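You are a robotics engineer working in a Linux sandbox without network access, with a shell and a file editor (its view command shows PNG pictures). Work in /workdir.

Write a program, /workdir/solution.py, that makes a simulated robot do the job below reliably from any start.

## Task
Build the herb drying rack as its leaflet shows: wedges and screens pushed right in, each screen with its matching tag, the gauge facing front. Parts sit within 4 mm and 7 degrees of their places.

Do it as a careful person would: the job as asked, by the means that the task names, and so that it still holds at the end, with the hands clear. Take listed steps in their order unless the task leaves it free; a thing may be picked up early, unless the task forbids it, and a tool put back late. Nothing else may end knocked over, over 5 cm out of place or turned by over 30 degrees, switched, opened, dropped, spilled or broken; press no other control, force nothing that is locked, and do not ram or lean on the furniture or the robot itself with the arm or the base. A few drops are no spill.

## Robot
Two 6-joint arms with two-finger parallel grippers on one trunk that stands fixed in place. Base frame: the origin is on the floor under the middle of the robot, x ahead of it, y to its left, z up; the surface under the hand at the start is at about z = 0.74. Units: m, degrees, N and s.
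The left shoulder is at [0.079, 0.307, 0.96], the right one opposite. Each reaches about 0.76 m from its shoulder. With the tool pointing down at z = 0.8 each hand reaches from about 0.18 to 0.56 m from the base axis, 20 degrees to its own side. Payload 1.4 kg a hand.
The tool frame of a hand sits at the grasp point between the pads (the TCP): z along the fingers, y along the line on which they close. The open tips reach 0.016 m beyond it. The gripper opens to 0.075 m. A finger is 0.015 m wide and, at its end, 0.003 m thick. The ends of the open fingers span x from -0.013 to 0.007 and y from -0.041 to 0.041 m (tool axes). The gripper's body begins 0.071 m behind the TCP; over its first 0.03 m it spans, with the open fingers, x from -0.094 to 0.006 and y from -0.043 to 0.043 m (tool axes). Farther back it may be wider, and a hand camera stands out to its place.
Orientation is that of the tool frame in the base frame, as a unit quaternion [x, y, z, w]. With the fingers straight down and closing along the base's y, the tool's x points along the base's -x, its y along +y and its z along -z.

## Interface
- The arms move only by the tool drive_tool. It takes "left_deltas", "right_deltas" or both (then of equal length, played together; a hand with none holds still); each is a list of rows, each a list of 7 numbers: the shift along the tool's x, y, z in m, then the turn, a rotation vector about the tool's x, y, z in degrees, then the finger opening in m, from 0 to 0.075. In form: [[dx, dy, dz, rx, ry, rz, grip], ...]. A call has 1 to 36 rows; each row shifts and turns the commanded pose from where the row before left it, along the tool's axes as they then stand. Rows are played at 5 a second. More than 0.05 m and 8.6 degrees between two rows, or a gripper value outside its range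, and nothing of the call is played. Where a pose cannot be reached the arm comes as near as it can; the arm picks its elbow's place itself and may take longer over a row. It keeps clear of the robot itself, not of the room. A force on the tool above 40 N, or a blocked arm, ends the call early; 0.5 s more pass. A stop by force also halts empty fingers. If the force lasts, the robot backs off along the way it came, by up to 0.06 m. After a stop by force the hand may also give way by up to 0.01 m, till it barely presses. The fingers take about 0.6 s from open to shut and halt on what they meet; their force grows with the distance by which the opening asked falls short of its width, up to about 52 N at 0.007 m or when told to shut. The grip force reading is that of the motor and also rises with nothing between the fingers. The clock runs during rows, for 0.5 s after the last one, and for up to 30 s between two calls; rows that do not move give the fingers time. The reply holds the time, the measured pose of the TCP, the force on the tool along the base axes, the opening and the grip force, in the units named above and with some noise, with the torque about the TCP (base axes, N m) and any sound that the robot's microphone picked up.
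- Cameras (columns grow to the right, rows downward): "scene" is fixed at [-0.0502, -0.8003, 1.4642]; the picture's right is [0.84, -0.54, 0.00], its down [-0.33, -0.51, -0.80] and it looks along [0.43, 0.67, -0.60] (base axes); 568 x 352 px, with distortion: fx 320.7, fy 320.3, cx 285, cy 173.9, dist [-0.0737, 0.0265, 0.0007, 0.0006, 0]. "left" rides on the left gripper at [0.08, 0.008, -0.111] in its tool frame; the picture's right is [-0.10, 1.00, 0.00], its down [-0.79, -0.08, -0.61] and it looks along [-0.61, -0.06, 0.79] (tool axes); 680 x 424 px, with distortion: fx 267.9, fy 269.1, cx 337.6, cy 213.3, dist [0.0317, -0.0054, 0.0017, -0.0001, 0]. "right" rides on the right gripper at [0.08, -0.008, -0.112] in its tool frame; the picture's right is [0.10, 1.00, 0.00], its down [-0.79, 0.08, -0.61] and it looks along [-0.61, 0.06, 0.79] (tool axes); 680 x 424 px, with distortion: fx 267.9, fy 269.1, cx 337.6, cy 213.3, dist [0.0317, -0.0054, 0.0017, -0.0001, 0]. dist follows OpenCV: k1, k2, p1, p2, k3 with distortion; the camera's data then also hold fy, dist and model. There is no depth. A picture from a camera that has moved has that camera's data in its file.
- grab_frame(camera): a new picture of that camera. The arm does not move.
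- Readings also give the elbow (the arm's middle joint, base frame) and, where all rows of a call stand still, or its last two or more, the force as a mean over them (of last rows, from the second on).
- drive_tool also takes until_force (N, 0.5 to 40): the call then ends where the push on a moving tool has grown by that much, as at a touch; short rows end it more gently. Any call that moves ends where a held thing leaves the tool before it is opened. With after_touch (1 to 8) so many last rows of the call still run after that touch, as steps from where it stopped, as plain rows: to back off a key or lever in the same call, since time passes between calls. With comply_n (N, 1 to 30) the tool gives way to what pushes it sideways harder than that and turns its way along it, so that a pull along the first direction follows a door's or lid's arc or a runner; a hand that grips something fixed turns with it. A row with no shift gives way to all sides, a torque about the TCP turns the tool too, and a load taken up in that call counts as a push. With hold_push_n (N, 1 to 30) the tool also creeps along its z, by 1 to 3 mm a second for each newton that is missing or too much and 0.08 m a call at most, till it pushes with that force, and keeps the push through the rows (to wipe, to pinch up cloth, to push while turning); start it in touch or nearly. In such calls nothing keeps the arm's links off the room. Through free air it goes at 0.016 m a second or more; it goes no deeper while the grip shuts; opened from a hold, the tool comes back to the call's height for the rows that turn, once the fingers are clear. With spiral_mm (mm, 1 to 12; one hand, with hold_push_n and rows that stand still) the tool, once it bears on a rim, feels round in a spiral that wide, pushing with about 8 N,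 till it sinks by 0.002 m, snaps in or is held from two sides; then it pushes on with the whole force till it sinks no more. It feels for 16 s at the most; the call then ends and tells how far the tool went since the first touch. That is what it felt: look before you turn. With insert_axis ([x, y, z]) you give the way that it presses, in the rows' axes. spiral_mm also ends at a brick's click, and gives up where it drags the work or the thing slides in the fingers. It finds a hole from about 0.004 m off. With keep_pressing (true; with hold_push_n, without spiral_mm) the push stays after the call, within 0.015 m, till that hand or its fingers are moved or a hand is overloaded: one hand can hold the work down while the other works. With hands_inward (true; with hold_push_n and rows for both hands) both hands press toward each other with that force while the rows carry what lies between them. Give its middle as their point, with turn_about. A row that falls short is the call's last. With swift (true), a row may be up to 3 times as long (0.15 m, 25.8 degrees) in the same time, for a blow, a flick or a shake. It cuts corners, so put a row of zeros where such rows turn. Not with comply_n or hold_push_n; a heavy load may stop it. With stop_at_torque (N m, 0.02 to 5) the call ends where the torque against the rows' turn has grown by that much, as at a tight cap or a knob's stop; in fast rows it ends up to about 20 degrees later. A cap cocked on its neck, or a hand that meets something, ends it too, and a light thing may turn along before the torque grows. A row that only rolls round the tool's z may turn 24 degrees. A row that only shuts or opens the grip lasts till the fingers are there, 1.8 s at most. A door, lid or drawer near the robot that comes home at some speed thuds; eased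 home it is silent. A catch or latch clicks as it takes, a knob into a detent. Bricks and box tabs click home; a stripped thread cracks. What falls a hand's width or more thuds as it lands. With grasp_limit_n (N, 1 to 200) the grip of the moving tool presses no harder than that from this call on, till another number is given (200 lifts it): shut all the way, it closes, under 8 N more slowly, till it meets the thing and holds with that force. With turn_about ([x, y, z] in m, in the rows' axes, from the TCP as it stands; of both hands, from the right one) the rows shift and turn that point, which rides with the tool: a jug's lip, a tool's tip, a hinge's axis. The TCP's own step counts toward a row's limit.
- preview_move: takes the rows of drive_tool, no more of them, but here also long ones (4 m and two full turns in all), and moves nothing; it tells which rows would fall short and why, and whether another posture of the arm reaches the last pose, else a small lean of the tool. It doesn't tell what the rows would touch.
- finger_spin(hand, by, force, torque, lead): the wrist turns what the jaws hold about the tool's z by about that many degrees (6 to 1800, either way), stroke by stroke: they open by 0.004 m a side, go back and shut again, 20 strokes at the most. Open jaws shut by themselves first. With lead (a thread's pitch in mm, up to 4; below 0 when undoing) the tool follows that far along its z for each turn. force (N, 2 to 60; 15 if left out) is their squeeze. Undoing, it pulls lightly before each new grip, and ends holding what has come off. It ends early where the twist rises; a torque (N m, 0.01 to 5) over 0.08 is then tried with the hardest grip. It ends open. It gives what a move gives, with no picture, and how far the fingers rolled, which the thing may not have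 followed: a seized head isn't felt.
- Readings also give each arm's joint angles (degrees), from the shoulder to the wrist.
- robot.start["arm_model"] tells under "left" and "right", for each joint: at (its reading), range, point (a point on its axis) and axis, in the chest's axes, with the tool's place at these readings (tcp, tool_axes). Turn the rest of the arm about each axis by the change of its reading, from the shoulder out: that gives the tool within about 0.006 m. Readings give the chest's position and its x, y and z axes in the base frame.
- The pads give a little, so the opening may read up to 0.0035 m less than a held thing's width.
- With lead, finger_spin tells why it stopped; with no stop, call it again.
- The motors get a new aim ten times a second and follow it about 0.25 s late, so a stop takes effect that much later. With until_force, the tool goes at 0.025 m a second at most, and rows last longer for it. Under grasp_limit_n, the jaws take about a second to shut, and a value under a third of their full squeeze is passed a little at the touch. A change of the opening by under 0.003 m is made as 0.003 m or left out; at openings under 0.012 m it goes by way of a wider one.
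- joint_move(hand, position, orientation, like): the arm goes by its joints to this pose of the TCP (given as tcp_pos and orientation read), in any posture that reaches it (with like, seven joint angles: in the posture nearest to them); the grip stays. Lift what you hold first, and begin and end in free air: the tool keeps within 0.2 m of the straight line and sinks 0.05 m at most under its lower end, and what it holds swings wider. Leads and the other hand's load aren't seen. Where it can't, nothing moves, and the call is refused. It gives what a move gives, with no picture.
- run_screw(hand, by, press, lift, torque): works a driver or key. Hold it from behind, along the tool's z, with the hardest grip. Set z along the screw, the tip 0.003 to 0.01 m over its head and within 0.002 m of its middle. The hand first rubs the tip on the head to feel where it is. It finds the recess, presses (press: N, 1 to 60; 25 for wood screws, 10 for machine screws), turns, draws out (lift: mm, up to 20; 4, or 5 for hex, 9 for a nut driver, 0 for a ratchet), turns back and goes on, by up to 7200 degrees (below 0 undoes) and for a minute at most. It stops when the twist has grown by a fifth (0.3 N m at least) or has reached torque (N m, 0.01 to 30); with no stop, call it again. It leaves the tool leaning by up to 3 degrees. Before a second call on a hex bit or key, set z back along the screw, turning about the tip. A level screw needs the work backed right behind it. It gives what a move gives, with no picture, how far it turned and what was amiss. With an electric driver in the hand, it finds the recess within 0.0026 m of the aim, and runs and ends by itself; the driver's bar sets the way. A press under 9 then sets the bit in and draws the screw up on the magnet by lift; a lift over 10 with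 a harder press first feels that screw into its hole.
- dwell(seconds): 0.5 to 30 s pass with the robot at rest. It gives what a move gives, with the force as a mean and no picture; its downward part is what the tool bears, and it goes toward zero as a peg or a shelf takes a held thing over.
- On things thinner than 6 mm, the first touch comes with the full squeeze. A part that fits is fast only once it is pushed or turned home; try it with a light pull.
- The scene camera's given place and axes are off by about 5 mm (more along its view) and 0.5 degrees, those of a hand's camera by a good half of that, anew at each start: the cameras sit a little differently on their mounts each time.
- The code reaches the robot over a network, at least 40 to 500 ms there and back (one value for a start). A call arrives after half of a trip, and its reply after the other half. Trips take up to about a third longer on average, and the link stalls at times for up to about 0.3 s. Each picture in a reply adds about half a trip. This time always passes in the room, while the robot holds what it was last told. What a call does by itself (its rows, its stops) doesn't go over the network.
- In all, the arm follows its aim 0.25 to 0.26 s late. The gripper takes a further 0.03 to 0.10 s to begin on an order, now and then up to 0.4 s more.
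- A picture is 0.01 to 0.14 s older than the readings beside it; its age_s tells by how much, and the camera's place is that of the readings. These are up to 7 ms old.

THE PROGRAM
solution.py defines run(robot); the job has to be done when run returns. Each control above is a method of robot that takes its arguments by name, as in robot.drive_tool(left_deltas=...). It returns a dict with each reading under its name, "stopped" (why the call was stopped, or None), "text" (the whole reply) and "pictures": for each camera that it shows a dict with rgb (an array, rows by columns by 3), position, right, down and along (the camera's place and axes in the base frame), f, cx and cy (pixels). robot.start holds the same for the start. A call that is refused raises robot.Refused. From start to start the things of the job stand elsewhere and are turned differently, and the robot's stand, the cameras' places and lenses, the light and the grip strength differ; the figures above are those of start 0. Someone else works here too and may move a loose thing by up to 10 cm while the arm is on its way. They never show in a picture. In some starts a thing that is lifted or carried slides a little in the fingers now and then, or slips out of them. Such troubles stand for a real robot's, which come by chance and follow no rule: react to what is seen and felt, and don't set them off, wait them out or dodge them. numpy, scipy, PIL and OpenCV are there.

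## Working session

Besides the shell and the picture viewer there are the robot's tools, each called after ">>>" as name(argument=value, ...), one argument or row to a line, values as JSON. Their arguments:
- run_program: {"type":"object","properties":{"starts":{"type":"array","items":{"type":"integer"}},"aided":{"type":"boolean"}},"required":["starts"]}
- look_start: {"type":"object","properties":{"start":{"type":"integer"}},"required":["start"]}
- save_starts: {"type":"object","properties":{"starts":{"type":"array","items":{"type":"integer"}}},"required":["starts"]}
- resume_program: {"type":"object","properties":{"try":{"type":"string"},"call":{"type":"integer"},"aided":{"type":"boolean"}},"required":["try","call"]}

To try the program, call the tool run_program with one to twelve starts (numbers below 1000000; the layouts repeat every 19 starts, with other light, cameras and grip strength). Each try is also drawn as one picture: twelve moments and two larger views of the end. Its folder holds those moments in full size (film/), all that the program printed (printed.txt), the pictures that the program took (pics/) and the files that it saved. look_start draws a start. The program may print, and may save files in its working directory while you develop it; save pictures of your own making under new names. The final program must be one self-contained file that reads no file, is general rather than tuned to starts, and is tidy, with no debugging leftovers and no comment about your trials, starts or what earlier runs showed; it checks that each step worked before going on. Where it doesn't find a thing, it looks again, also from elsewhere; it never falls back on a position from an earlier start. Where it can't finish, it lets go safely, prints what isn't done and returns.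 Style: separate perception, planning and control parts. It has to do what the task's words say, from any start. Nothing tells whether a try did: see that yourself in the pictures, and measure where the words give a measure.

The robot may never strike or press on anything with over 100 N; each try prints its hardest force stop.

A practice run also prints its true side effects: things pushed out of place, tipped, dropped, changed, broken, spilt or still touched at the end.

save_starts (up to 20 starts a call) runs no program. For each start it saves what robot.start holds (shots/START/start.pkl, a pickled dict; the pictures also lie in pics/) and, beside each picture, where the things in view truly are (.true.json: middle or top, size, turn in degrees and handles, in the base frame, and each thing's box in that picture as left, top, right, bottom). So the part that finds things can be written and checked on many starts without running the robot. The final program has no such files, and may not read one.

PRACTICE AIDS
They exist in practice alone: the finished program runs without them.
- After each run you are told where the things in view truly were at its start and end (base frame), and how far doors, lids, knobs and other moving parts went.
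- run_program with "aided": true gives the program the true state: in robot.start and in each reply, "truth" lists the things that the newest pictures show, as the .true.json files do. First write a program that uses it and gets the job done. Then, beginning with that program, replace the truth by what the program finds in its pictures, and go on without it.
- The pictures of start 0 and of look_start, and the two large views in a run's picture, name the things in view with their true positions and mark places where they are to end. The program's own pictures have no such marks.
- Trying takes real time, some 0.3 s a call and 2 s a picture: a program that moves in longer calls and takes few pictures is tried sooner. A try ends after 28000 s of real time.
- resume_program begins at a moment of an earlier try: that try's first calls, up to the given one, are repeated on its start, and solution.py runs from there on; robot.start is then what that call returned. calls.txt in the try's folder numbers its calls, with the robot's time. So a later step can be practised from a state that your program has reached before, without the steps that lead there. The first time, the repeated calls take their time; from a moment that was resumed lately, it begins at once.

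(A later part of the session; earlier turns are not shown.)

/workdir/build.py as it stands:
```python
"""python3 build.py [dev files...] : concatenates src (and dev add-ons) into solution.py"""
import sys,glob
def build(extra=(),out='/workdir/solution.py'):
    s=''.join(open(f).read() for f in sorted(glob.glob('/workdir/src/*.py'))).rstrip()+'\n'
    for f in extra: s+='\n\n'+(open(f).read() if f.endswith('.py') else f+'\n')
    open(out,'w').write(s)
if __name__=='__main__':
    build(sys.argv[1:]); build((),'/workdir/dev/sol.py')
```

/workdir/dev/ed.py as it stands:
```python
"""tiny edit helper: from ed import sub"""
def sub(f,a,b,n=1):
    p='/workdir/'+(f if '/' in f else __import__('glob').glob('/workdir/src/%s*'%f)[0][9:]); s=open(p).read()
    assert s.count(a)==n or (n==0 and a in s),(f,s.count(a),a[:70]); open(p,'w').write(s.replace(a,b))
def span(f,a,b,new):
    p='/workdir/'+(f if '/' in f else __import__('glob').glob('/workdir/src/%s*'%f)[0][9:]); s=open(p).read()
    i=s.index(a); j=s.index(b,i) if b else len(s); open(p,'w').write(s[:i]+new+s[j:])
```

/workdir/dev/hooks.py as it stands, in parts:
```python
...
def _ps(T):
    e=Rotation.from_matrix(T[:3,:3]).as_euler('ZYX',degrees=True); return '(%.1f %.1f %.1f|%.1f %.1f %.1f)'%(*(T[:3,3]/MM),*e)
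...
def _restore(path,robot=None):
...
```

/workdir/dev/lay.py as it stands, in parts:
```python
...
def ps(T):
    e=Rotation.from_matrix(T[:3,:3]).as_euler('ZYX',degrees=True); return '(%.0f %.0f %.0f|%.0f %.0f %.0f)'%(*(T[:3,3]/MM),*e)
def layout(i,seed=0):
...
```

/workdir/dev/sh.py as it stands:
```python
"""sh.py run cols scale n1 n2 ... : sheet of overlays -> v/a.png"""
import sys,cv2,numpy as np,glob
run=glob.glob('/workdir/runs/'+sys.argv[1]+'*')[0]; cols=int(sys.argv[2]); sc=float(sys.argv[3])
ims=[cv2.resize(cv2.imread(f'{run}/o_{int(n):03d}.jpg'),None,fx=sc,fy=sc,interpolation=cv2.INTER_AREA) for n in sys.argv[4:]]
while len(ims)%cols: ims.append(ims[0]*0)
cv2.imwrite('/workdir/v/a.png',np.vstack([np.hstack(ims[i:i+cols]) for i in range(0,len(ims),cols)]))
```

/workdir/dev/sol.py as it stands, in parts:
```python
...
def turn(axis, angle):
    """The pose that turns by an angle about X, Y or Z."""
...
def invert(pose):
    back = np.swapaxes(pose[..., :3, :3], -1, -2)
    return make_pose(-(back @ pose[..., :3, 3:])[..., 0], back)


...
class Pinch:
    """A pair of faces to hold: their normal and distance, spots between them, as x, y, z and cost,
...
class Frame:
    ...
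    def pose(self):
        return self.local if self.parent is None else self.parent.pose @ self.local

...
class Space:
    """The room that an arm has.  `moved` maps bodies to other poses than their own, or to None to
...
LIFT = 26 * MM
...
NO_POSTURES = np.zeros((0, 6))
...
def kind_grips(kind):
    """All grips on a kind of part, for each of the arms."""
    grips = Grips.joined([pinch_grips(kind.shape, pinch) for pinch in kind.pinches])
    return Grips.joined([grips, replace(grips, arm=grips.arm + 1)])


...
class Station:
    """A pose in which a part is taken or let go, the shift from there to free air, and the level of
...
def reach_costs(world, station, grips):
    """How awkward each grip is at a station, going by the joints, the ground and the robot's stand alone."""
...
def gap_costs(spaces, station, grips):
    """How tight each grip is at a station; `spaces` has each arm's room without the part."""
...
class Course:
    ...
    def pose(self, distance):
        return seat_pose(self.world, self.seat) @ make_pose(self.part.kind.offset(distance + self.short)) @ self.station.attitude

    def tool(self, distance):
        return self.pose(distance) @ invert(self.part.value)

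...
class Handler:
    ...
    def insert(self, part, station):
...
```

```bash
cd /workdir; cat dev/t24.py; cat dev/run_steps.py; grep -a -n "wedge" runs/037_start7/log.txt | head -30 | cut -c1-220
```

```text
import sys,pickle,glob
sys.path.insert(0,'/workdir/dev')
exec(open('/workdir/dev/sol.py').read()); exec(open('/workdir/dev/hooks.py').read())
rig=_restore(glob.glob('/workdir/runs/'+sys.argv[1])[0]); w=rig.world
for a in w.arms: print(a.side,a.joints/DEG,rig.orders[a].aim/DEG,_ps(a.pose@turn(Y,np.pi)),a.opening)
class _Stop(Exception): pass
def run(robot):
    robot=_begin(robot)
    if CK: rig=_restore(CK,robot); world=rig.world
    else: world=World(robot.start); rig=Rig(robot,world)
    _keep_start(); b=Builder(rig); trusted={s for s in world.seats if s.done}; begun=set(trusted); nm=b.next_move; n0=len(begun)
    def next_move():
        seat=next(s for s in world.seats if not s.done)
        if seat in trusted: trusted.remove(seat); seat.done=True; return
        if seat not in begun:
            if len(begun)-n0>=STEPS: raise _Stop()
            if not begun: _report(world)
            begun.add(seat); _log('==== STEP',seat.name); _checkpoint(rig,'%02d'%world.seats.index(seat))
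        nm()
    b.next_move=next_move; gt=b.go_through_steps
    def go(): r=gt(); _log('==== ROUND',r); _checkpoint(rig,'round'); return r
    b.go_through_steps=go
    try:
        b.build(); undone=[s.name for s in world.seats if not s.done]; ok=b.clear_hands(); print('UNDONE' if undone else 'BUILT',undone[:1],ok); _log('==== END',undone[:1],ok)
    except _Stop: _checkpoint(rig,'stop')
    except Exception: _log(_tb.format_exc()[-1500:]); print("CRASH")
    import resource; _report(world); _log('MEM',resource.getrusage(resource.RUSAGE_SELF).ru_maxrss//1024); _profile()
43:   24 c32   find wedge
44:   25 c32    examine wedge (-95.0 -73.7 -0.3|-162.1 -0.0 0.0)
49:   28 c36   find wedge
50:   29 c36    examine wedge (117.4 -391.3 -0.3|27.5 -0.0 -0.0)
60:   32 c40     wedge             True (-95.3 -74.1 0.1|-161.9 0.1 0.1) truth c40 d=[-6.7  2.  -0. ] yaw 18 (est -252) tilt 0
61:   32 c40     wedge             True (117.3 -391.1 -0.1|28.0 0.0 -0.2) truth c40 d=[-2.6  5.3 -0.2] yaw -153 (est -62) tilt 0
176:   69 c142  ==== STEP right wedge
177:   71 c142  plan wedge r13 c0.70 (-85.9 -64.7 24.2|-71.6 -25.1 0.2) > (69.4 -42.6 244.2|-0.2 -24.9 0.2) short 19
178:   73 c142  plan wedge None
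179:   73 c142  take wedge
188:   75 c153       ERR wedge [ 0.7 -4.  -1.6] tilt 2/2
189:   75 c153  insert wedge
193:   76 c156        ERR wedge [ 2.6 -0.3 -2.3] tilt 0/1
208:   78 c172  sits_right wedge
211:   79 c175  SEATED right wedge off (-20.0 -0.2 1.2|0.9 -1.0 1.3) nominal (-20.5 -0.4 1.3|1.2 -1.0 1.2)
212:   80 c175  plan squeeze wedge r48 c0.83 (70.4 -54.7 246.2|0.2 -20.0 -0.0) > (70.5 -65.3 246.1|-0.1 -20.1 0.0) short 0
213:   80 c175  squeeze_home wedge
229:   81 c209  sits_right wedge
232:   82 c212  SEATED right wedge off (-1.0 0.2 0.2|-1.1 1.4 -1.2) nominal (-0.7 0.2 0.4|-0.8 1.6 -1.2)
233:   82 c212  ==== STEP left wedge
234:   84 c212  plan wedge None
235:   84 c212  !! Setback no way was found to handle the wedge
237:   86 c213  plan wedge None
238:   86 c213  !! Setback no way was found to handle the wedge
240:   87 c214  plan wedge None
241:   87 c214  !! Setback no way was found to handle the wedge
243:   89 c215  plan wedge None
244:   89 c215  !! Setback no way was found to handle the wedge
246:   91 c216  plan wedge None
247:   91 c216  !! Setback no way was found to handle the wedge
```

View /workdir/runs/037_start7/film.png

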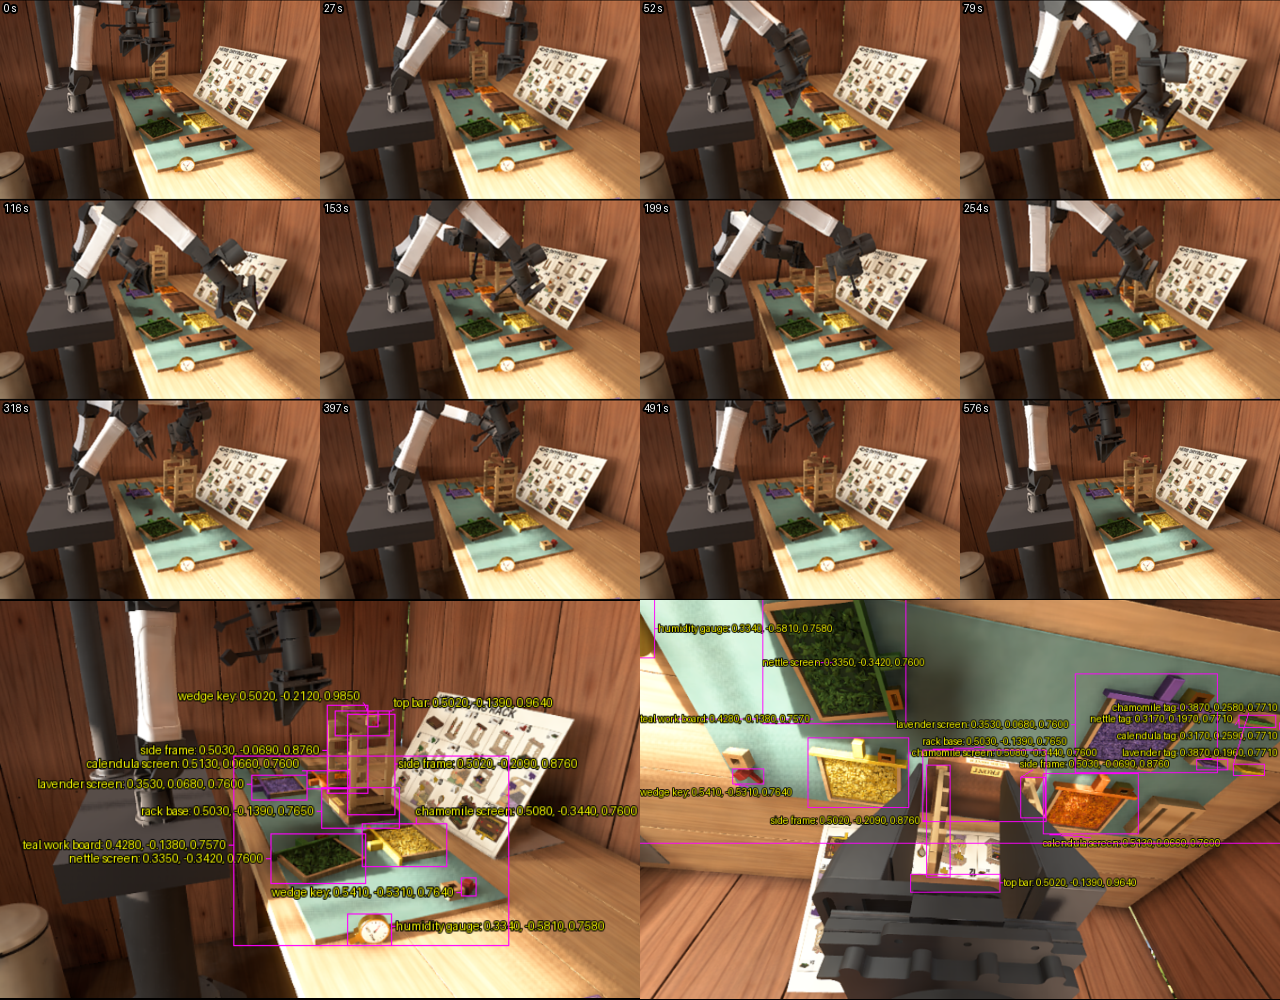

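```bash
cd /workdir; cat src/25_parts.py; sed -n '/^def wedge\|^WEDGE\|wedge/,+6p' src/20_shapes.py | head -60
```

```text
@dataclass
class Pinch:
    """A pair of faces to hold: their normal and distance, spots between them, as x, y, z and cost,
    and whether the very tips of the fingers will do."""
    normal: np.ndarray
    width: float
    spots: list
    by_tips: bool = False


@dataclass(eq=False)
class Kind:
    """What is common to parts of one sort."""
    name: str
    shape: Shape
    pinches: list
    weight: float = 0.0                 # newtons
    way: np.ndarray = None              # in which it goes in, in its own axes
    depth: float = 0.0                  # from the mouth of its seat to the end
    tips: list = None                   # its points that have to find the way in
    rises: tuple = ((0, 0),)            # millimetres from the end, and by how many it is carried above its way there
    shortfalls: tuple = (0.0,)          # how far from the end it may be let go, to be pushed home later
    leans: tuple = (0.0,)               # angles about y at which it may be put in, to right itself
    symmetries: tuple = (np.eye(4),)
    level: bool = False                 # whether it has to stay the right way up
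    clamp: object = None                # what the fingers close on to squeeze it home

    @property
    def slides(self):
        """Whether it goes in level, so that its weight doesn't keep it home."""
        return self.way[2] == 0

    def offset(self, distance):
        """Where it is, in its seat's axes, on the way in at a distance from the end."""
        return np.interp(distance, *np.transpose(self.rises) * MM) * Z - distance * self.way


def frame_kind():
    spots = [(side * x, 0, z, cost) for side in (1, -1)
             for x, z, cost in ((42, 168, 0.1), (25, 171, 0.05), (42, 152, 0.1), (42, 114, 0.1))]
    pinches = [Pinch(Y, 8, spots + [(0, 0, 171, 0), (0, 0, 186, 0.1)]), Pinch(X, 30, [(0, 0, 196, 0.5)])]
    pinches += [Pinch(X, 16, [(side * 42, 0, z, 0.4) for side in (1, -1) for z in (80, 118)])]
    return Kind("side frame", frame_shape(), pinches, 0.8, -Z, 18 * MM, [(-35, 0, -18), (35, 0, -18)])


def bar_kind():
    pinches = [Pinch(X, 48, [(0, y, z, abs(y) / 300) for y in range(-84, 85, 28) for z in (4, 8, 12)]),
               Pinch(Z, 16, [(x, y, 8, 0.2 + abs(y) / 300) for x in (-15, 15) for y in (-40, 0, 40)])]
    return Kind("top bar", bar_shape(), pinches, 0.8, -Z, 35 * MM, [(0, -FRAME_OFFSET, 0), (0, FRAME_OFFSET, 0)],
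                symmetries=(np.eye(4), turn(Z, np.pi)), level=True)


def wedge_kind():
    pinches = [Pinch(X, 13, [(-12, y, z, 0) for y in (-4, 0, 4) for z in (15, 18, 20)]),
               Pinch(Y, 14, [(x, 0, z, 0) for x in (-12, -15) for z in (6, 12, 18)]),
               Pinch(Z, 24, [(-12, y, 12, 0.1) for y in (-4, 0, 4)])]
    head_and_tenon = Shape([block((-32, 16), 14, (9, 19)), block((-32, 32), 8, (0, 8.5))])
    clamp = Kind("wedge and tenon", head_and_tenon, [Pinch(X, 48, [(-8, y, z, 0) for y in (-3, 0, 3) for z in (12, 14, 16)])])
    return Kind("wedge", wedge_shape(), pinches, 0.05, X, 24 * MM, [(17, 0, 4), (-5, 0, 4)],
                ((19, 0), (26, 0.8), (31, 5)), (19 * MM,), clamp=clamp)


def screen_kind(herb):
    pinches = [Pinch(Y, 14.6, [(x, 0, z, cost) for x, cost in ((-51, 0), (-56, 0.03), (-61, 0.12)) for z in (8, 10, 12)]),
               Pinch(Y, 26, [(-50, 44, 10, 0.5)]), Pinch(X, 6, [(-37, side * 73, 10, 1.5) for side in (1, -1)])]
    return Kind(herb + " screen", screen_shape(herb), pinches, 0.6, X, 101 * MM, [(67, -66, 0), (67, 66, 0)],
                ((25, 0), (60, 4)), (0.0, 25 * MM), level=True)


def tag_kind(herb):
    pinches = [Pinch(Y, 36, [(0, 0, 20, 0), (0, 0, 23, 0.05)]),
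               Pinch(X, 4, [(0, y, 21, abs(y) / 200) for y in (-11, 0, 11)]),
               Pinch(Y, 36, [(side * x, 0, z, 0) for side in (1, -1) for x in (4.5, 5.5, 6.5, 7.5) for z in (19, 23)], True)]
    return Kind(herb + " tag", tag_shape(herb), pinches, 0.03, -Z, 12 * MM, [(0, -6, 0), (0, 6, 0)], leans=(0.0, -5 * DEG, 5 * DEG))


def gauge_kind():
    pinches = [Pinch(Y, 44, [(0, 0, 40, 0)]), Pinch(X, 14, [(0, 0, 40, 0), (0, 0, 52, 0.05), (0, 12, 44, 0.1), (0, -12, 44, 0.1)])]
    return Kind("gauge", gauge_shape(), pinches, 0.4, -Z, 13 * MM, [(0, -5, 0), (0, 5, 0)])


@dataclass(eq=False)
class Seat:
    """A part's place in the rack: its pose on the base, the seats of the parts that hold it, the part
    once it is there, whether that was seen to be right, how often it was put right, and the grips that
    came to nothing."""
    name: str
    kind: Kind
    nominal: np.ndarray
    holders: tuple = ()
    part: object = None
    done: bool = False
    corrections: int = 0
    failed_grips: tuple = ()


def leaflet_seats():
    """The seats in the order of the leaflet's steps."""
    frame, wedge = frame_kind(), wedge_kind()
    frames = (Seat("right frame", frame, shift_mm(0, -FRAME_OFFSET, BASE_TOP)),
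              Seat("left frame", frame, shift_mm(0, FRAME_OFFSET, BASE_TOP) @ turn(Z, np.pi)))
    bar = Seat("top bar", bar_kind(), shift_mm(z=BAR_UNDERSIDE), frames)
    seats = [*frames, bar]
    for side, seat in zip(("right", "left"), frames):
        pinned = seat.nominal @ shift_mm(0, -1.5, BAR_TOP - BASE_TOP) @ turn(Z, -np.pi / 2)
        seats.append(Seat(side + " wedge", wedge, pinned, (seat,)))
    for level, herb in enumerate(HERBS):
        screen = Seat(herb + " screen", screen_kind(herb), shift_mm(-16, 0, FIRST_RUNNER + level * RUNNER_PITCH), frames)
        seats += [screen, Seat(herb + " tag", tag_kind(herb), screen.nominal @ shift_mm(-48.7, 44, 4), (screen,))]
    return [*seats, Seat("gauge", gauge_kind(), shift_mm(z=BAR_TOP - 13), (bar,))]


# Where the board's own holders keep parts, as far as they do.
HOLDER_POSES = {
    "side frame": [shift_mm(90, 337, 22), shift_mm(90, 393, 22) @ turn(Z, np.pi)],
    "nettle tag": [shift_mm(-115, 334, 5)], "calendula tag": [shift_mm(-115, 396, 5)],
    "lavender tag": [shift_mm(-45, 334, 5)], "chamomile tag": [shift_mm(-45, 396, 5)],
    "gauge": [shift_mm(80, -395, 5) @ turn(Z, quarter * np.pi / 2) for quarter in range(4)],
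}


WEDGED_WIDTH = 21 * MM          # over a tenon and the head of a wedge that is right in
BASE_PLACE = shift_mm(75, 0, 0)
HERBS = ("nettle", "calendula", "lavender", "chamomile")       # from the bottom up


def board_shape():
    return Shape([block(330, 860, (-BOARD_THICKNESS, 0), "teal"),
def wedge_shape():
    """A wedge: the pin points along x, and ends in a bevel."""
    root, tip = (np.array([(x, -y, 0.3), (x, y, 0.3), (x, y, z), (x, -y, z)]) * MM for x, y, z in ((14.8, 3, 7.8), (18.5, 1.8, 5)))
    middle = np.array([12, 0, 4]) * MM
    bevel = [line_samples(start, end, unit(start + end - 2 * middle), 1000 + number, 1.5 * MM)
             for number, (start, end) in enumerate([*zip(root, tip), *zip(tip, np.roll(tip, 1, 0))])]
    return Shape([block((-18.1, -5.5), 13.3, (0.3, 23.6), "red"), block((-5.5, 14.8), 6, (0.3, 7.8), "red")],
```

```bash
cd /workdir; cat src/50_space.py; python3 dev/sh.py 037_start7 2 0.6 33 34 35 36
```

```text
# ==================================================================================================
# Planning: clearances and paths
# ==================================================================================================

AMPLE = 40 * MM             # clearances are not told apart beyond this
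TRAVEL_CLEARANCE = 15 * MM
TRAVEL_HEIGHT = 45 * MM
TRAVEL_ROOM = 2 * DEG
SELF_CLEARANCE = 15 * MM
STEEPEST_TRAY = 20 * DEG
BATCH = 100                 # postures that are worked on at once

# The surroundings, with a margin for how they vary: in the board's frame the table, the wall on the
# left and the other things on the right, then the leaning leaflet; in the robot's frame its stand.
TABLE = np.array([block((-260, 900), 3000, (-200, -BOARD_THICKNESS))[0], block(3000, (570, 900), 3000)[0],
                  block((-200, 300), (-900, -590), (-50, 22))[0]])
LEAFLET = shift_mm(200, -45, -BOARD_THICKNESS) @ turn(Y, 33 * DEG), np.array([block((0, 200), (-850, 300), (0, 340))[0]])
UNEXPLORED = np.array([block((-230, 260), 1100, (-50, 60))[0]])
STAND = np.array([block((-100, 159), 860, (775, 853))[0], block((-200, 40), 140, (0, 2000))[0]])
STAND_MARGIN = 20 * MM      # which the robot keeps by itself with all but its cameras

FINGER_SLACK = np.clip(-FINGER_POINTS[:, 2] * 0.03, 0, None)
MOVING_SPHERES = SPHERE_LINKS >= 2
ROOT_SPHERES = np.flatnonzero(SPHERE_LINKS <= 1)
HAND_SPHERES = np.flatnonzero(SPHERE_LINKS == 6)
HAND_OUTLINE = np.vstack([box_corners(HAND_BODY), both_fingers(finger_corners(FINGER_SECTIONS), 10 * MM)])


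def batches(rows):
    return np.array_split(rows, 1 + len(rows) // BATCH)


def hand_spheres(opening):
    """Centres and radii, in the tool's axes, that cover a hand."""
    spheres = ARM_SPHERES[6]
    return (np.vstack([both_fingers(FINGER_POINTS, opening), spheres[:, :3]]),
            np.concatenate([FINGER_SLACK, FINGER_SLACK, spheres[:, 3]]))


def coarse_spheres(arm, joints, opening, load=None):
    """A few spheres that cover an arm, its fingers and what they hold, for each row of joints."""
    links = arm.links_at(joints)
    fingers = both_fingers(np.array([[0, 2, 6], [-8, 5, -14], [-5, 10, -40], [-35, 10, -40], [-70, 12, -58]]) * MM, opening)
    radii = np.tile(np.array([13, 20, 22, 24, 28]) * MM, 2)
    if load is not None:
        fingers = np.vstack([fingers, transform(load.value, load.shape.probes[::4])])
        radii = np.pad(radii, (0, len(fingers) - len(radii)), constant_values=3 * MM)
    centres = np.concatenate([sphere_centres(links), transform(links[..., 6, :, :], fingers)], -2)
    return centres, np.broadcast_to(np.concatenate([SPHERE_RADII, radii]), centres.shape[:-1])


class Solids:
    """Boxes at their poses, and the clearance of groups of spheres from them."""

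    def __init__(self, placed):
        self.items = []
        for pose, boxes in placed:
            corners = transform(pose, box_corners(boxes))
            self.items.append((invert(pose), boxes, corners.min(0), corners.max(0)))

    def clearance(self, centres, radii, limit=AMPLE):
        """centres is groups x spheres x 3; the result has one number, up to a limit, for each group."""
        if len(centres) > BATCH:
            return np.concatenate([self.clearance(batch, radii, limit) for batch in batches(centres)])
        result = np.full(len(centres), limit)
        lows, highs = centres - radii[:, None], centres + radii[:, None]
        group_lows, group_highs = lows.min(1), highs.max(1)
        for back, boxes, low, high in self.items:
            groups = np.flatnonzero(((group_lows < high + result[:, None]) & (group_highs > low - result[:, None])).all(1))
            reach = result[groups, None]
            near = lows[groups, :, 2] < high[2] + reach
            for axis in (0, 1):
                near &= (lows[groups, :, axis] < high[axis] + reach) & (highs[groups, :, axis] > low[axis] - reach)
            rows, spheres = np.nonzero(near)
            distances = box_distance(transform(back, centres[groups[rows], spheres]), boxes).min(1) - radii[spheres]
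            np.minimum.at(result, groups[rows], distances)
        return result


def sphere_gaps(centres, radii, others, other_radii):
    """The least gap between each group of spheres and other spheres, which may be fixed."""
    squares = ((centres ** 2).sum(-1)[..., None] + (others ** 2).sum(-1)[..., None, :]
               - 2 * centres @ np.swapaxes(others, -1, -2))
    return (np.sqrt(np.maximum(squares, 0)) - radii[..., None] - other_radii).min((-1, -2))


class Space:
    """The room that an arm has.  `moved` maps bodies to other poses than their own, or to None to
    leave them out; `other_joints` are postures of the other arm to keep clear of, if not its own."""

    def __init__(self, world, arm, moved=None, other_joints=None):
        self.arm, self.load = arm, world.load_of(arm)
        other = world.other_arm(arm)
        other_load = None if other_joints is None else world.load_of(other)
        poses = {body: body.pose for body in world.bodies if body.known and body not in (self.load, other_load)}
        poses.update(moved or {})
        placed = [(pose, body.shape.boxes) for body, pose in poses.items() if pose is not None]
        placed += [(np.eye(4), UNEXPLORED)] * world.searching
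        self.solids, self.stand = Solids([(np.eye(4), TABLE), *placed, LEAFLET]), Solids([(world.robot.pose, STAND)])
        other_joints = other.joints[None] if other_joints is None else np.reshape(other_joints, (-1, 6))
        centres, radii = coarse_spheres(other, other_joints, other.opening, other_load)
        self.others = centres.reshape(-1, 3), radii.ravel()

    def apart(self, joints):
        """The least clearance from the other arm in any of some postures."""
        return sphere_gaps(*coarse_spheres(self.arm, joints, FULL_OPENING, self.load), *self.others).min() - SELF_CLEARANCE

    def clearance(self, joints, opening, load=None, limit=AMPLE):
        """For each row of joints, the least gap of the arm, and of a load given as points in the
        tool's axes, to anything else."""
        if len(joints) > BATCH:
            return np.concatenate([self.clearance(batch, opening, load, limit) for batch in batches(joints)])
        links = self.arm.links_at(joints)
        points, radii = hand_spheres(opening)
        on_camera = np.flatnonzero(points[:, 0] > 50 * MM)
        if load is not None:
            points, radii = np.vstack([points, load]), np.pad(radii, (0, len(load)))
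        arm_centres = sphere_centres(links)
        between = MOVING_SPHERES & (SPHERE_LINKS < 6)
        centres = np.concatenate([transform(links[:, 6], points), arm_centres[:, between]], 1)
        radii = np.concatenate([radii, SPHERE_RADII[between]])
        margins = STAND_MARGIN * ~np.isin(np.arange(len(radii)), on_camera)
        gaps = [self.solids.clearance(centres, radii, limit), self.stand.clearance(centres, radii + margins, limit)]
        bulk = np.flatnonzero((radii > 5 * MM) | (np.arange(len(radii)) % 9 == 0))
        gaps.append(sphere_gaps(arm_centres[:, HAND_SPHERES], SPHERE_RADII[HAND_SPHERES],
                                arm_centres[:, ROOT_SPHERES], SPHERE_RADII[ROOT_SPHERES]))
        if len(self.others[0]):
            gaps.append(sphere_gaps(centres[:, bulk], radii[bulk], *self.others) - SELF_CLEARANCE)
            gaps.append(sphere_gaps(arm_centres, SPHERE_RADII, *self.others) - SELF_CLEARANCE)
        return np.min(gaps, 0)


def cheapest_route(weights, most_legs=5):
    """The nodes on the cheapest way from node 0 to node 1."""
    costs, sources = weights[0], []
    for _ in range(most_legs - 1):
        totals = costs[:, None] + weights
        sources.append(totals.argmin(0))
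        costs = totals.min(0)
    route = [1]
    for previous in reversed(sources):
        route.insert(0, previous[route[0]])
    return [node for node, _ in itertools.groupby([0, *route])] if np.isfinite(costs[1]) else None


def free_route(nodes, blockage, most_checks):
    """A short way along straight legs from node 0 to node 1, or None.  blockage(i, j) gives a point
    at which a leg is blocked, if any; legs that pass near such points are tried last."""
    lengths = length(nodes[:, None] - nodes)
    weights, checked = (lengths ** 1.15 + 0.02) * (1 - np.eye(len(nodes))), np.zeros(lengths.shape, bool)
    for _ in range(most_checks):
        route = cheapest_route(weights)
        leg = route and next((leg for leg in zip(route, route[1:]) if not checked[leg]), None)
        if leg is None:
            return route
        checked[leg], point = True, blockage(*leg)
        if point is not None:
            away = length(nodes - point)
            weights += ~checked * 0.1 * np.exp((lengths ** 2 - (away[:, None] + away) ** 2) / 0.1 ** 2)
            weights[leg] = np.inf
    return None


JOINT_LEVERS = np.array([0.5, 0.5, 0.45, 0.28, 0.2, 0.12])


def joint_line(start, end, spacing):
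    count = 1 + int(length((end - start) * JOINT_LEVERS) / spacing)
    return np.linspace(start, end, count + 1)


def plan_path(world, arm, goal, opening, space=None):
    """Closely spaced joint rows from where an arm is to a goal, with the clearance at each, or None."""
    space, start, part, rng = space or Space(world, arm), arm.joints, world.load_of(arm), world.rng
    load = None if part is None else transform(part.value, part.shape.probes)
    ends, outline = np.array([start, goal]), HAND_OUTLINE if part is None else np.vstack([HAND_OUTLINE, load])
    end_gaps, end_rooms = space.clearance(ends, opening, load), joint_room(ends)

    def allowed(joints):
        away = length((joints[:, None] - ends) * JOINT_LEVERS)
        needed = np.minimum((end_gaps - 0.7 * MM - 0.1 * np.minimum(away, 0.01) + 0.15 * np.maximum(away - 0.02, 0)).min(1),
                            TRAVEL_CLEARANCE)
        good = joint_room(joints) >= min(TRAVEL_ROOM, end_rooms.min() - 0.01 * DEG)
        poses = arm.links_at(np.vstack([joints, ends]))[:, 6]
        heights = transform(poses, outline)[..., 2].min(1)
        good &= heights[:-2] >= np.minimum((heights[-2:] - 4 * MM + 0.3 * np.maximum(away - 0.03, 0)).min(1), TRAVEL_HEIGHT)
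        if part is not None and part.kind.level:
            uprights = (poses @ part.value)[:, 2, 2]
            good &= uprights[:-2] >= min(np.cos(STEEPEST_TRAY), uprights[-2:].min() - 0.02)
        if good.any():
            good[good] = space.clearance(joints[good], opening, load) >= needed[good]
        return good

    def blockage(i, j):
        line = joint_line(nodes[i], nodes[j], 6 * MM)
        for rows in (line[2::6], line):
            blocked = rows[~allowed(rows)]
            if len(blocked):
                return blocked[len(blocked) // 2] * JOINT_LEVERS
        return None

    tools = arm.links_at(ends)[:, 6]
    escapes = np.array([shifted(tool, distance * way) for tool in tools for way in (Z, -X, -tool[:3, 2])
                        for distance in (0.02, 0.045, 0.08)])
    for count in (0, 60, 200, 400):
        fractions = np.clip(rng.uniform(-0.4, 1.4, count), 0, 1)
        scale = rng.choice([0.03, 0.07, 0.14, 0.24], (count, 1))
        vias = shifted(blend(*tools, fractions), scale * (rng.normal(0, 0.6, (count, 3)) + (-0.3, 0, 0.7)))
        vias[:, :3, :3] = turn(Z, rng.normal(0, 2 * scale[:, 0]))[:, :3, :3] @ vias[:, :3, :3]
        loose = start + fractions[:, None] * (goal - start) + 0.6 * scale * rng.normal(size=(count, 6)) / JOINT_LEVERS
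        vias = np.vstack([arm.joints_for(escapes), arm.joints_for(vias), loose[::2]])
        nodes = np.vstack([ends, vias[allowed(vias)]])
        path = free_route(nodes * JOINT_LEVERS, blockage, 12 + count // 2)
        if path is not None:
            rows = np.vstack([start, *(joint_line(nodes[i], nodes[j], 3 * MM)[1:] for i, j in zip(path, path[1:]))])
            return rows, space.clearance(rows, opening, load)
    return None


def parking_postures(world, arm, postures):
    """Raised postures of an arm, those first that best keep out of the way of the other arm's postures."""
    rng, count = world.rng, 200
    side = np.sign(ARM_ROOTS[arm.side][1, 3])
    places = rng.uniform((0.18, 0.1, 0.98), (0.36, 0.6, 1.15), (count, 3)) * (1, side, 1)
    tools = aimed_tool(places, side * rng.uniform(-20, 50, count) * DEG, rng.uniform(5, 60, count) * DEG)
    joints = arm.joints_for(world.robot.pose @ tools)
    good = joint_room(joints) > 2 * TRAVEL_ROOM
    good &= Space(world, arm, other_joints=postures).clearance(joints, arm.opening) > 0.7 * AMPLE
    others = world.other_arm(arm).links_at(postures)[:, 6, :3, 3]
    apart = length(transform(world.robot.pose, places[good])[:, None] - others).min(1)
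    return joints[good][np.argsort(0.2 * length((joints[good] - arm.joints) * JOINT_LEVERS) - np.minimum(apart, 0.45))]
```

View /workdir/v/a.png

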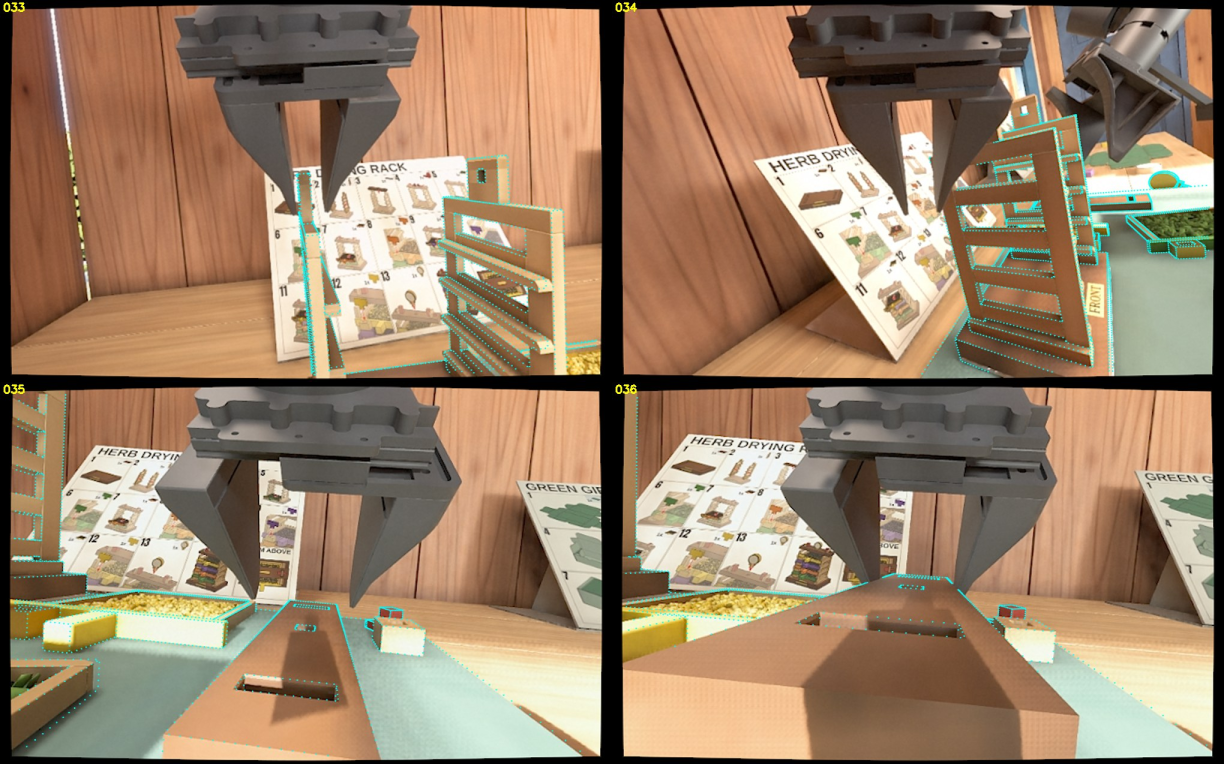

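```bash
cd /workdir; sed -n '/^def board_shape/,/^def base_shape/p' src/20_shapes.py; cat > dev/t30.py <<'E'
import sys,pickle,glob
sys.path.insert(0,'/workdir/dev')
exec(open('/workdir/dev/sol.py').read()); exec(open('/workdir/dev/hooks.py').read())
np.set_printoptions(precision=1,suppress=True,linewidth=200)
rig=_restore(glob.glob('/workdir/runs/'+sys.argv[1])[0]); w=rig.world
seat=next(s for s in w.seats if not s.done); part=[p for p in w.parts if p.kind is seat.kind and p.seat is None][0]
print(seat.name,_ps(part.pose))
g=kind_grips(part.kind); st=Station(part.pose,LIFT*Z)
rc=reach_costs(w,st,g); ok=np.isfinite(rc); print(len(g),'reach',ok.sum())
spaces=[Space(w,arm,{part:None},NO_POSTURES) for arm in w.arms]
gc=gap_costs(spaces,st,g[ok]); print('gap ok',np.isfinite(gc).sum())
gg=g[ok][np.isfinite(gc)]
for wd in set(g.width): print(wd,(g.width[ok]==wd).sum(),(gg.width==wd).sum())
for i in range(0,len(gg),max(1,len(gg)//15)): print(gg.width[i],gg.arm[i],_ps(part.pose@gg.tool[i]@turn(Y,np.pi)),rc[ok][np.isfinite(gc)][i],gc[np.isfinite(gc)][i])
E
export OMP_NUM_THREADS=1 OPENBLAS_NUM_THREADS=1; python3 build.py; cd dev; python3 t30.py '037_start7/ck_04*'
```

```text
def board_shape():
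    return Shape([block(330, 860, (-BOARD_THICKNESS, 0), "teal"),
                  block(about(90, 90), about(365, 90), (0, 22), "pine"),
                  block(about(-115, 20), about(365, 104), (0, 16), "pine"),
                  block(about(-45, 20), about(365, 104), (0, 16), "pine"),
                  block(about(80, 28), about(-395, 28), (0, 18), "pine")], spacing=5)


def base_shape():
left wedge (117.6 -391.9 -0.3|28.4 0.2 -0.2)
9704 reach 388
gap ok 0
0.013000000000000001 117 0
0.014 271 0
0.024 0 0
```

```bash
cd /workdir; cat src/30_arm.py | sed -n '1,60p'; grep -n "PAD" src/*.py | head; cat dev/g5.py; cat dev/g1.py
```

```text
# ==================================================================================================
# Arms.  Joint angles are counted from the pose with the upper arm upright and the hand ahead, and
# poses are given from the point where the first joint's axis meets the height of the shoulder.
# ==================================================================================================

SIDES = ("left", "right")
ARM_ROOTS = {"left": shift_mm(60, 300, 960), "right": shift_mm(60, -300, 960)}
LINKS = np.array([[0, 0, 0], [20, 0, 0], [0, 0, 264], [245, 0, 60], [74, 0, 0], [0, 0, 0]]) * MM
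JOINT_AXES = np.array([Z, Y, Y, Y, Z, X])
JOINT_LIMITS = np.array([[-148, 148], [-88, 118], [-88, 85], [-88, 88], [-88, 88], [-118, 118]]) * DEG
WRIST_TO_TOOL = shift_mm(166.3, 0, -44.1) @ turn(Y, np.pi / 2)
FULL_OPENING = 75 * MM


def link_poses(joints):
    """The poses of the six links and of the tool."""
    pose, poses = np.eye(4), []
    for i in range(6):
        pose = pose @ make_pose(LINKS[i]) @ turn(JOINT_AXES[i], joints[..., i])
        poses.append(pose)
    return np.stack([*poses, pose @ WRIST_TO_TOOL], -3)


def tool_pose(joints):
    return link_poses(joints)[..., 6, :, :]


def solve_joints(tool):
    """The joint angles for a tool pose; the elbow is straight where the pose is out of reach."""
    wrist = tool @ invert(WRIST_TO_TOOL)
    place = wrist[..., :3, 3]
    heading = np.arctan2(place[..., 1], place[..., 0])
    m = turn(Z, -heading) @ wrist
    swing = np.arcsin(np.clip(m[..., 1, 0], -1, 1))
    dip = np.arctan2(-m[..., 2, 0], m[..., 0, 0])
    roll = np.arctan2(-m[..., 1, 2], m[..., 1, 1])
    out = length(place[..., :2]) - LINKS[1, 0] - LINKS[4, 0] * np.cos(dip)
    up = place[..., 2] + LINKS[4, 0] * np.sin(dip)
    upper, fore = length(LINKS[2]), length(LINKS[3])
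    bend = np.arccos(np.clip((out ** 2 + up ** 2 - upper ** 2 - fore ** 2) / (2 * upper * fore), -1, 1))
    shoulder = np.arctan2(out, up) - np.arctan2(fore * np.sin(bend), upper + fore * np.cos(bend))
    elbow = bend - np.arctan2(LINKS[3, 0], LINKS[3, 2])
    return np.stack([heading, shoulder, elbow, dip - shoulder - elbow, swing, roll], -1)


def joint_room(joints):
    """How far the joints are from their stops and the elbow from being stretched."""
    stops = np.minimum(joints - JOINT_LIMITS[:, 0], JOINT_LIMITS[:, 1] - joints).min(-1)
    return np.minimum(stops, (joints[..., 2] + np.arctan2(LINKS[3, 0], LINKS[3, 2])) / 2 - 4 * DEG)


def joint_twists(poses):
    """The twist of the tool, about the arm's root, for a turn of each joint."""
    axes = (poses[..., :6, :3, :3] @ JOINT_AXES[:, :, None])[..., 0]
    return np.concatenate([np.cross(poses[..., :6, :3, 3], axes), axes], -1)


LINK_MASSES = np.array([0, 1.0, 0.9, 0.45, 0.4, 0.6])
LINK_MIDDLES = np.array([[0, 0, 0], [0, 0, 132], [122, 0, 30], [37, 0, 20], [0, 0, 0], [76, 0, -4]]) * MM

src/30_arm.py:93:PAD_SPOTS = np.array([[-1, 0, 11], [-3, 0, 6], [-5, 0, 1]]) * MM
src/30_arm.py:94:PAD = make_pose(PAD_SPOTS[1])
src/44_world.py:343:            return PAD @ twist_pose(rows * slide) @ invert(PAD) @ part.value
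src/44_world.py:352:        sight, slide = unit((PAD - picture.arm.camera.value)[:3, 3]), slide_spread(part)
src/44_world.py:364:            self.estimate.loosen(part, 0.7 * slide_spread(part), part.parent.pose @ PAD)
src/44_world.py:399:            self._reconsider(picture, belief, partial(self.estimate.reset, held, held.parent, value, FRESH_GRIP, held.parent.pose @ PAD),
src/52_grips.py:9:PAD_POINTS = np.array([(x, 0, z) for z in range(-8, 16, 2) for x in range(6, min(z, 15) - 19, -2)]) * MM
src/52_grips.py:42:    return min((box_distance(transform(tool, PAD_POINTS + side * (width / 2 - 1.5 * MM) * Y), shape.boxes).min(1) < 0).sum()
src/52_grips.py:51:    tools = (make_pose(spots[:, :3] * MM)[:, None, None, None] @ turned[:, :, None] @ make_pose(-PAD_SPOTS)).reshape(-1, 4, 4)
src/52_grips.py:72:    in_plane = pose_twist(invert(grip.tool @ PAD) @ invert(part.value) @ PAD) * (1, 0, 1, 0, 1, 0)
"""plans for fallen parts: g5.py seatname count"""
from g1 import *
rng=np.random.default_rng(int(sys.argv[3]) if len(sys.argv)>3 else 0)
for n in range(int(sys.argv[2])):
    i=rng.integers(19); w=layout(i,n+1)
    for seat in w.seats:
        p=[p for p in w.parts if p.kind is seat.kind and p.seat is None][0]
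        if seat.name==sys.argv[1]: break
        p.value=seat_pose(w,seat); p.seat=seat; seat.part=p
    lv=p.kind.level; p.kind.level=False; sts=[s for s in resting_stations(w,p) if 'tag' not in p.name or s.pose[1,3]>-0.05]; p.kind.level=lv
    p.value=sts[0].pose; t0=time.time(); tr=plan_transfer(w,p,seat)
    print('%2d %s %.0fs'%(i,ps(p.pose),time.time()-t0),'NONE' if tr is None else 'c%.1f '%tr.cost+show(tr),flush=True)
from lay import *
def show(tr):
    out=[]
    while tr:
        out.append('%s%d %s>%s%s'%(tr.arm.side[0],tr.grip.width/MM,ps(tr.source.pose@tr.grip.tool@turn(Y,np.pi)).split('|')[1][:-1],ps(tr.target.pose@tr.grip.tool@turn(Y,np.pi)).split('|')[1][:-1],' short' if tr.target.short else ''))
        if not tr.target.seat: out.append('AIR' if tr.target.in_air else 'down z%.0f'%tr.target.pose[2,2])
        tr=tr.onward
    return ' | '.join(out)
if __name__=='__main__':
  for i in map(int,sys.argv[2:]):
    w=layout(i,int(sys.argv[1]))
    for seat in w.seats:
        t0=time.time()
        cands=[p for p in w.parts if p.kind is seat.kind and p.seat is None]
        plans=[(plan_transfer(w,p,seat),p) for p in cands]; plans=[x for x in plans if x[0]]
        tr,p=min(plans,key=lambda x:x[0].cost) if plans else (None,cands[0])
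        p.value=seat_pose(w,seat); p.seat=seat; seat.part=p
        if len(sys.argv)==3 or tr is None or tr.onward or tr.cost>1.7: print('%2d %-14s %.0fs'%(i,seat.name[:14],time.time()-t0),'NONE' if tr is None else 'c%.1f '%tr.cost+show(tr),flush=True)
```

```bash
cd /workdir; cat dev/lay.py; export OMP_NUM_THREADS=1 OPENBLAS_NUM_THREADS=1; cd dev; cat > t31.py <<'E'
from lay import *
for i in range(19):
    w=layout(i,0)
    print(i,'board',ps(invert(w.robot.pose)),' '.join('%s%s'%(p.name[:3],ps(p.pose).replace(' 0 0)',')').replace('-0','0')) for p in w.parts if p.name in('wedge','gauge','top bar')))
E
python3 t31.py
```

```text
"""true layouts as worlds"""
import json,pickle,time,sys,numpy as np
import sol as S; from sol import *
BO=[(0.452,-0.122,-5),(0.406,-0.108,0),(0.435,-0.058,5),(0.495,-0.036,0),(0.472,0.011,-2),(0.509,-0.094,-2),(0.437,-0.032,0),(0.428,-0.138,-1),(0.481,-0.069,-5),(0.481,-0.048,-6),(0.405,0.048,2),(0.452,-0.074,3),(0.381,-0.126,-5),(0.473,-0.136,-4),(0.445,0.069,1),(0.402,-0.023,0),(0.399,-0.049,6),(0.484,-0.04,-7),(0.414,0,-6)]
def ps(T):
    e=Rotation.from_matrix(T[:3,:3]).as_euler('ZYX',degrees=True); return '(%.0f %.0f %.0f|%.0f %.0f %.0f)'%(*(T[:3,3]/MM),*e)
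def layout(i,seed=0):
    rng=np.random.default_rng(seed); w=World(pickle.load(open(f'/workdir/shots/{i}/start.pkl','rb'))); w.rng=rng
    B=make_pose([BO[i][0],BO[i][1],0.752])@turn(Z,BO[i][2]*DEG); w.robot.value=invert(B); w.searching=False
    if seed:
        for a in w.arms: a.value=a.value+JOINT_ERROR_SPREAD*rng.normal(size=24)
    T={}
    for c in ['scene','left','right']:
        for t in json.load(open(f'/workdir/shots/{i}/pics/000_{c}.true.json'))['things']: T[(t['name'],tuple(t['centre']))]=t
    T=list(T.values()); used={}
    for p in w.parts:
        k=used[p.name]=used.get(p.name,-1)+1; p.known=True
        ts=[t for t in T if p.name in t['name']]
        if 'frame' in p.name or 'tag' in p.name: p.value=HOLDER_POSES[p.name][k]; continue
        if k>=len(ts):
            print('missing',i,p.name); p.value=shift_mm(*{'wedge':(-50,-330,0),'calendula screen':(82,205,0),'lavender screen':(-78,205,0),'chamomile screen':(82,-205,0)}[p.name]); continue
        t=ts[k]; yaw=(t['yaw']+90-BO[i][2])*DEG; R=turn(Z,yaw+(np.pi/2 if p.name in('top bar','wedge') and 0 else 0))
        if p.name=='top bar': R=turn(Z,yaw)
        if p.name=='wedge': R=turn(Z,yaw-np.pi/2)@turn(X,t['tilt']*DEG)
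        if p.name=='gauge' and t['tilt']: R=R@turn(X,t['tilt']*DEG)
        c=place_of(invert(B),np.array(t['centre'])); p.value=make_pose(c)@R@make_pose(-p.shape.centre)
        if not(p.name=='gauge' and abs(t['centre'][2]-0.788)<0.001): p.value=Ground(w,p).dropped(p.shape.probes,p.value[None])[0]
    return w
0 board (452 -122 752|-5 0 0) top(51 -330 0|90) wed(-12 -454 -12|122) wed(-163 -373 0|32) gau(81 -395 5|0)
1 board (406 -108 752|0 0 0) top(-8 -420 0|-153) wed(-183 -336 -5|-32 0 90) wed(-127 -425 0|67) gau(80 -395 5|0)
2 board (435 -58 752|5 0 0) top(53 -329 0|90) wed(-167 -316 0|46) wed(-68 -401 0|1) gau(83 -394 5|0)
3 board (495 -36 752|0 0 0) top(51 -330 0|90) wed(-21 -31 0|81) wed(-21 -416 0|31) gau(82 -395 5|0)
4 board (472 11 752|-2 0 0) top(-99 -411 0|-80) wed(-132 -50 0|66) wed(120 -447 -5|10 0 90) gau(81 -308 0|78)
5 board (509 -94 752|-2 0 0) top(47 -330 0|90) wed(-160 -350 0|150) wed(-113 -478 -5|167 0 90) gau(76 -395 5|0)
6 board (437 -32 752|0 0 0) top(51 -330 0|90) wed(-155 -19 0|-177) wed(-74 -427 0|-5) gau(82 -395 5|0)
7 board (428 -138 752|-1 0 0) top(53 -330 0|90) wed(-95 -75 0|19) wed(120 -391 0|-152) gau(-113 -439 -8|78 0 63)
8 board (481 -69 752|-5 0 0) top(46 -329 0|90) wed(-144 -391 0|135) wed(196 -357 -5|-85 0 90) gau(84 -439 -12|-6)
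9 board (481 -48 752|-6 0 0) top(51 -330 0|90) wed(-67 -390 0|-166) wed(-123 -444 1|100 0 26) gau(75 -420 0|-16)
10 board (405 48 752|2 0 0) top(51 -330 0|90) wed(-123 -427 0|161) wed(114 -392 0|-98) gau(81 -395 5|0)
11 board (452 -74 752|3 0 0) top(52 -329 0|90) wed(-103 -7 0|141) wed(8 -455 -5|-179 0 90) gau(86 -427 0|25)
12 board (381 -126 752|-5 0 0) top(48 -330 0|90) wed(-154 -342 0|86) wed(-115 -434 0|89) gau(77 -396 5|0)
13 board (473 -136 752|-4 0 0) top(-35 -396 0|-9) wed(-137 -314 0|-96) wed(71 -318 0|-71) gau(80 -394 5|0)
14 board (445 69 752|1 0 0) top(-45 -424 0|-174) wed(71 -319 0|96) wed(31 -419 0|-153) gau(80 -394 5|0)
missing 15 wedge
15 board (402 -23 752|0 0 0) top(-45 -433 0|8) wed(-138 -404 0|171) wed(-50 -330 0|0) gau(78 -396 5|0)
16 board (399 -49 752|6 0 0) top(50 -330 0|90) wed(12 -408 0|42) wed(-35 -388 0|120) gau(79 -395 5|0)
17 board (484 -40 752|-7 0 0) top(53 -330 0|90) wed(16 -398 0|-59) wed(158 -400 0|-154) gau(89 -426 0|-50)
18 board (414 -0 752|-6 0 0) top(53 -329 0|90) wed(-117 -75 0|62) wed(-128 -368 0|128) gau(83 -395 5|0)
```

```bash
cd /workdir/dev; export OMP_NUM_THREADS=1 OPENBLAS_NUM_THREADS=1; cat > e1.py <<'E'
from ed import *
sub('25','''               Pinch(Z, 24, [(-12, y, 12, 0.1) for y in (-4, 0, 4)])]
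''','''               Pinch(Z, 24, [(-12, y, 12, 0.1) for y in (-4, 0, 4)]),
               Pinch(X, 13, [(-12, 0, z, 0) for z in (23, 25.5, 28)], True),
               Pinch(Y, 14, [(-12, 0, z, 0) for z in (20.5, 23, 25.5, 28)], True)]
''')
E
PYTHONPATH=. python3 e1.py; cd ..; python3 build.py; cd dev; python3 t30.py '037_start7/ck_04*'
```

```text
left wedge (117.6 -391.9 -0.3|28.4 0.2 -0.2)
14588 reach 685
gap ok 26
0.013000000000000001 229 0
0.014 456 26
0.024 0 0
0.014 1 (99.7 -401.5 29.9|28.6 -44.8 -0.3) 0.0 0.48975217392086734
0.014 1 (100.2 -401.2 30.6|28.6 -39.8 -0.3) 0.0 0.5010943213884884
0.014 1 (100.9 -400.9 31.2|28.6 -34.8 -0.3) 0.0 0.5948679407127643
0.014 1 (103.0 -399.7 32.8|28.5 -19.8 -0.3) 0.0 0.5189503664902743
0.014 1 (98.3 -402.2 30.0|28.8 -59.8 -0.5) 0.0 0.3742684264224077
0.014 1 (98.7 -402.0 30.8|28.8 -54.8 -0.4) 0.0 0.2750394370277643
0.014 1 (99.2 -401.8 31.6|28.7 -49.8 -0.4) 0.0 0.31091906825818266
0.014 1 (101.4 -400.6 26.9|28.7 -49.8 -0.4) 0.0 0.5619251139086208
0.014 1 (99.7 -401.5 32.4|28.6 -44.8 -0.3) 0.0 0.3678123486480164
0.014 1 (101.5 -400.5 27.4|28.6 -44.8 -0.3) 0.0 0.5847369306925456
0.014 1 (100.3 -401.2 33.1|28.6 -39.8 -0.3) 0.0 0.3828696952144285
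0.014 1 (100.9 -400.8 33.7|28.6 -34.8 -0.3) 0.0 0.3464188912339047
0.014 1 (101.5 -400.5 34.3|28.5 -29.8 -0.3) 0.0 0.2885520911346726
0.014 1 (102.3 -400.1 34.9|28.5 -24.8 -0.3) 0.0 0.3946826696492384
0.014 1 (103.0 -399.7 35.3|28.5 -19.8 -0.3) 0.0 0.510173857779604
0.014 1 (98.3 -402.2 32.5|28.8 -59.8 -0.5) 0.0 0.08830346268419549
0.014 1 (101.2 -400.7 28.2|28.8 -59.8 -0.5) 0.0 0.3281502523964492
0.014 1 (98.7 -402.0 33.3|28.8 -54.8 -0.4) 0.0 0.10983362322149982
0.014 1 (101.3 -400.6 28.8|28.8 -54.8 -0.4) 0.0 0.3120279104851148
0.014 1 (99.2 -401.8 34.1|28.7 -49.8 -0.4) 0.0 0.11743722530849093
0.014 1 (101.4 -400.6 29.4|28.7 -49.8 -0.4) 0.0 0.40555916683134896
0.014 1 (103.6 -399.4 24.6|28.7 -49.8 -0.4) 0.0 0.590478113102376
0.014 1 (101.5 -400.5 29.9|28.6 -44.8 -0.3) 0.0 0.437982823426112
0.014 1 (101.7 -400.4 30.5|28.6 -39.8 -0.3) 0.0 0.37912960214441926
0.014 1 (102.0 -400.3 31.0|28.6 -34.8 -0.3) 0.0 0.37609714327980776
0.014 1 (102.2 -400.1 31.5|28.5 -29.8 -0.3) 0.0 0.533146325165441
```

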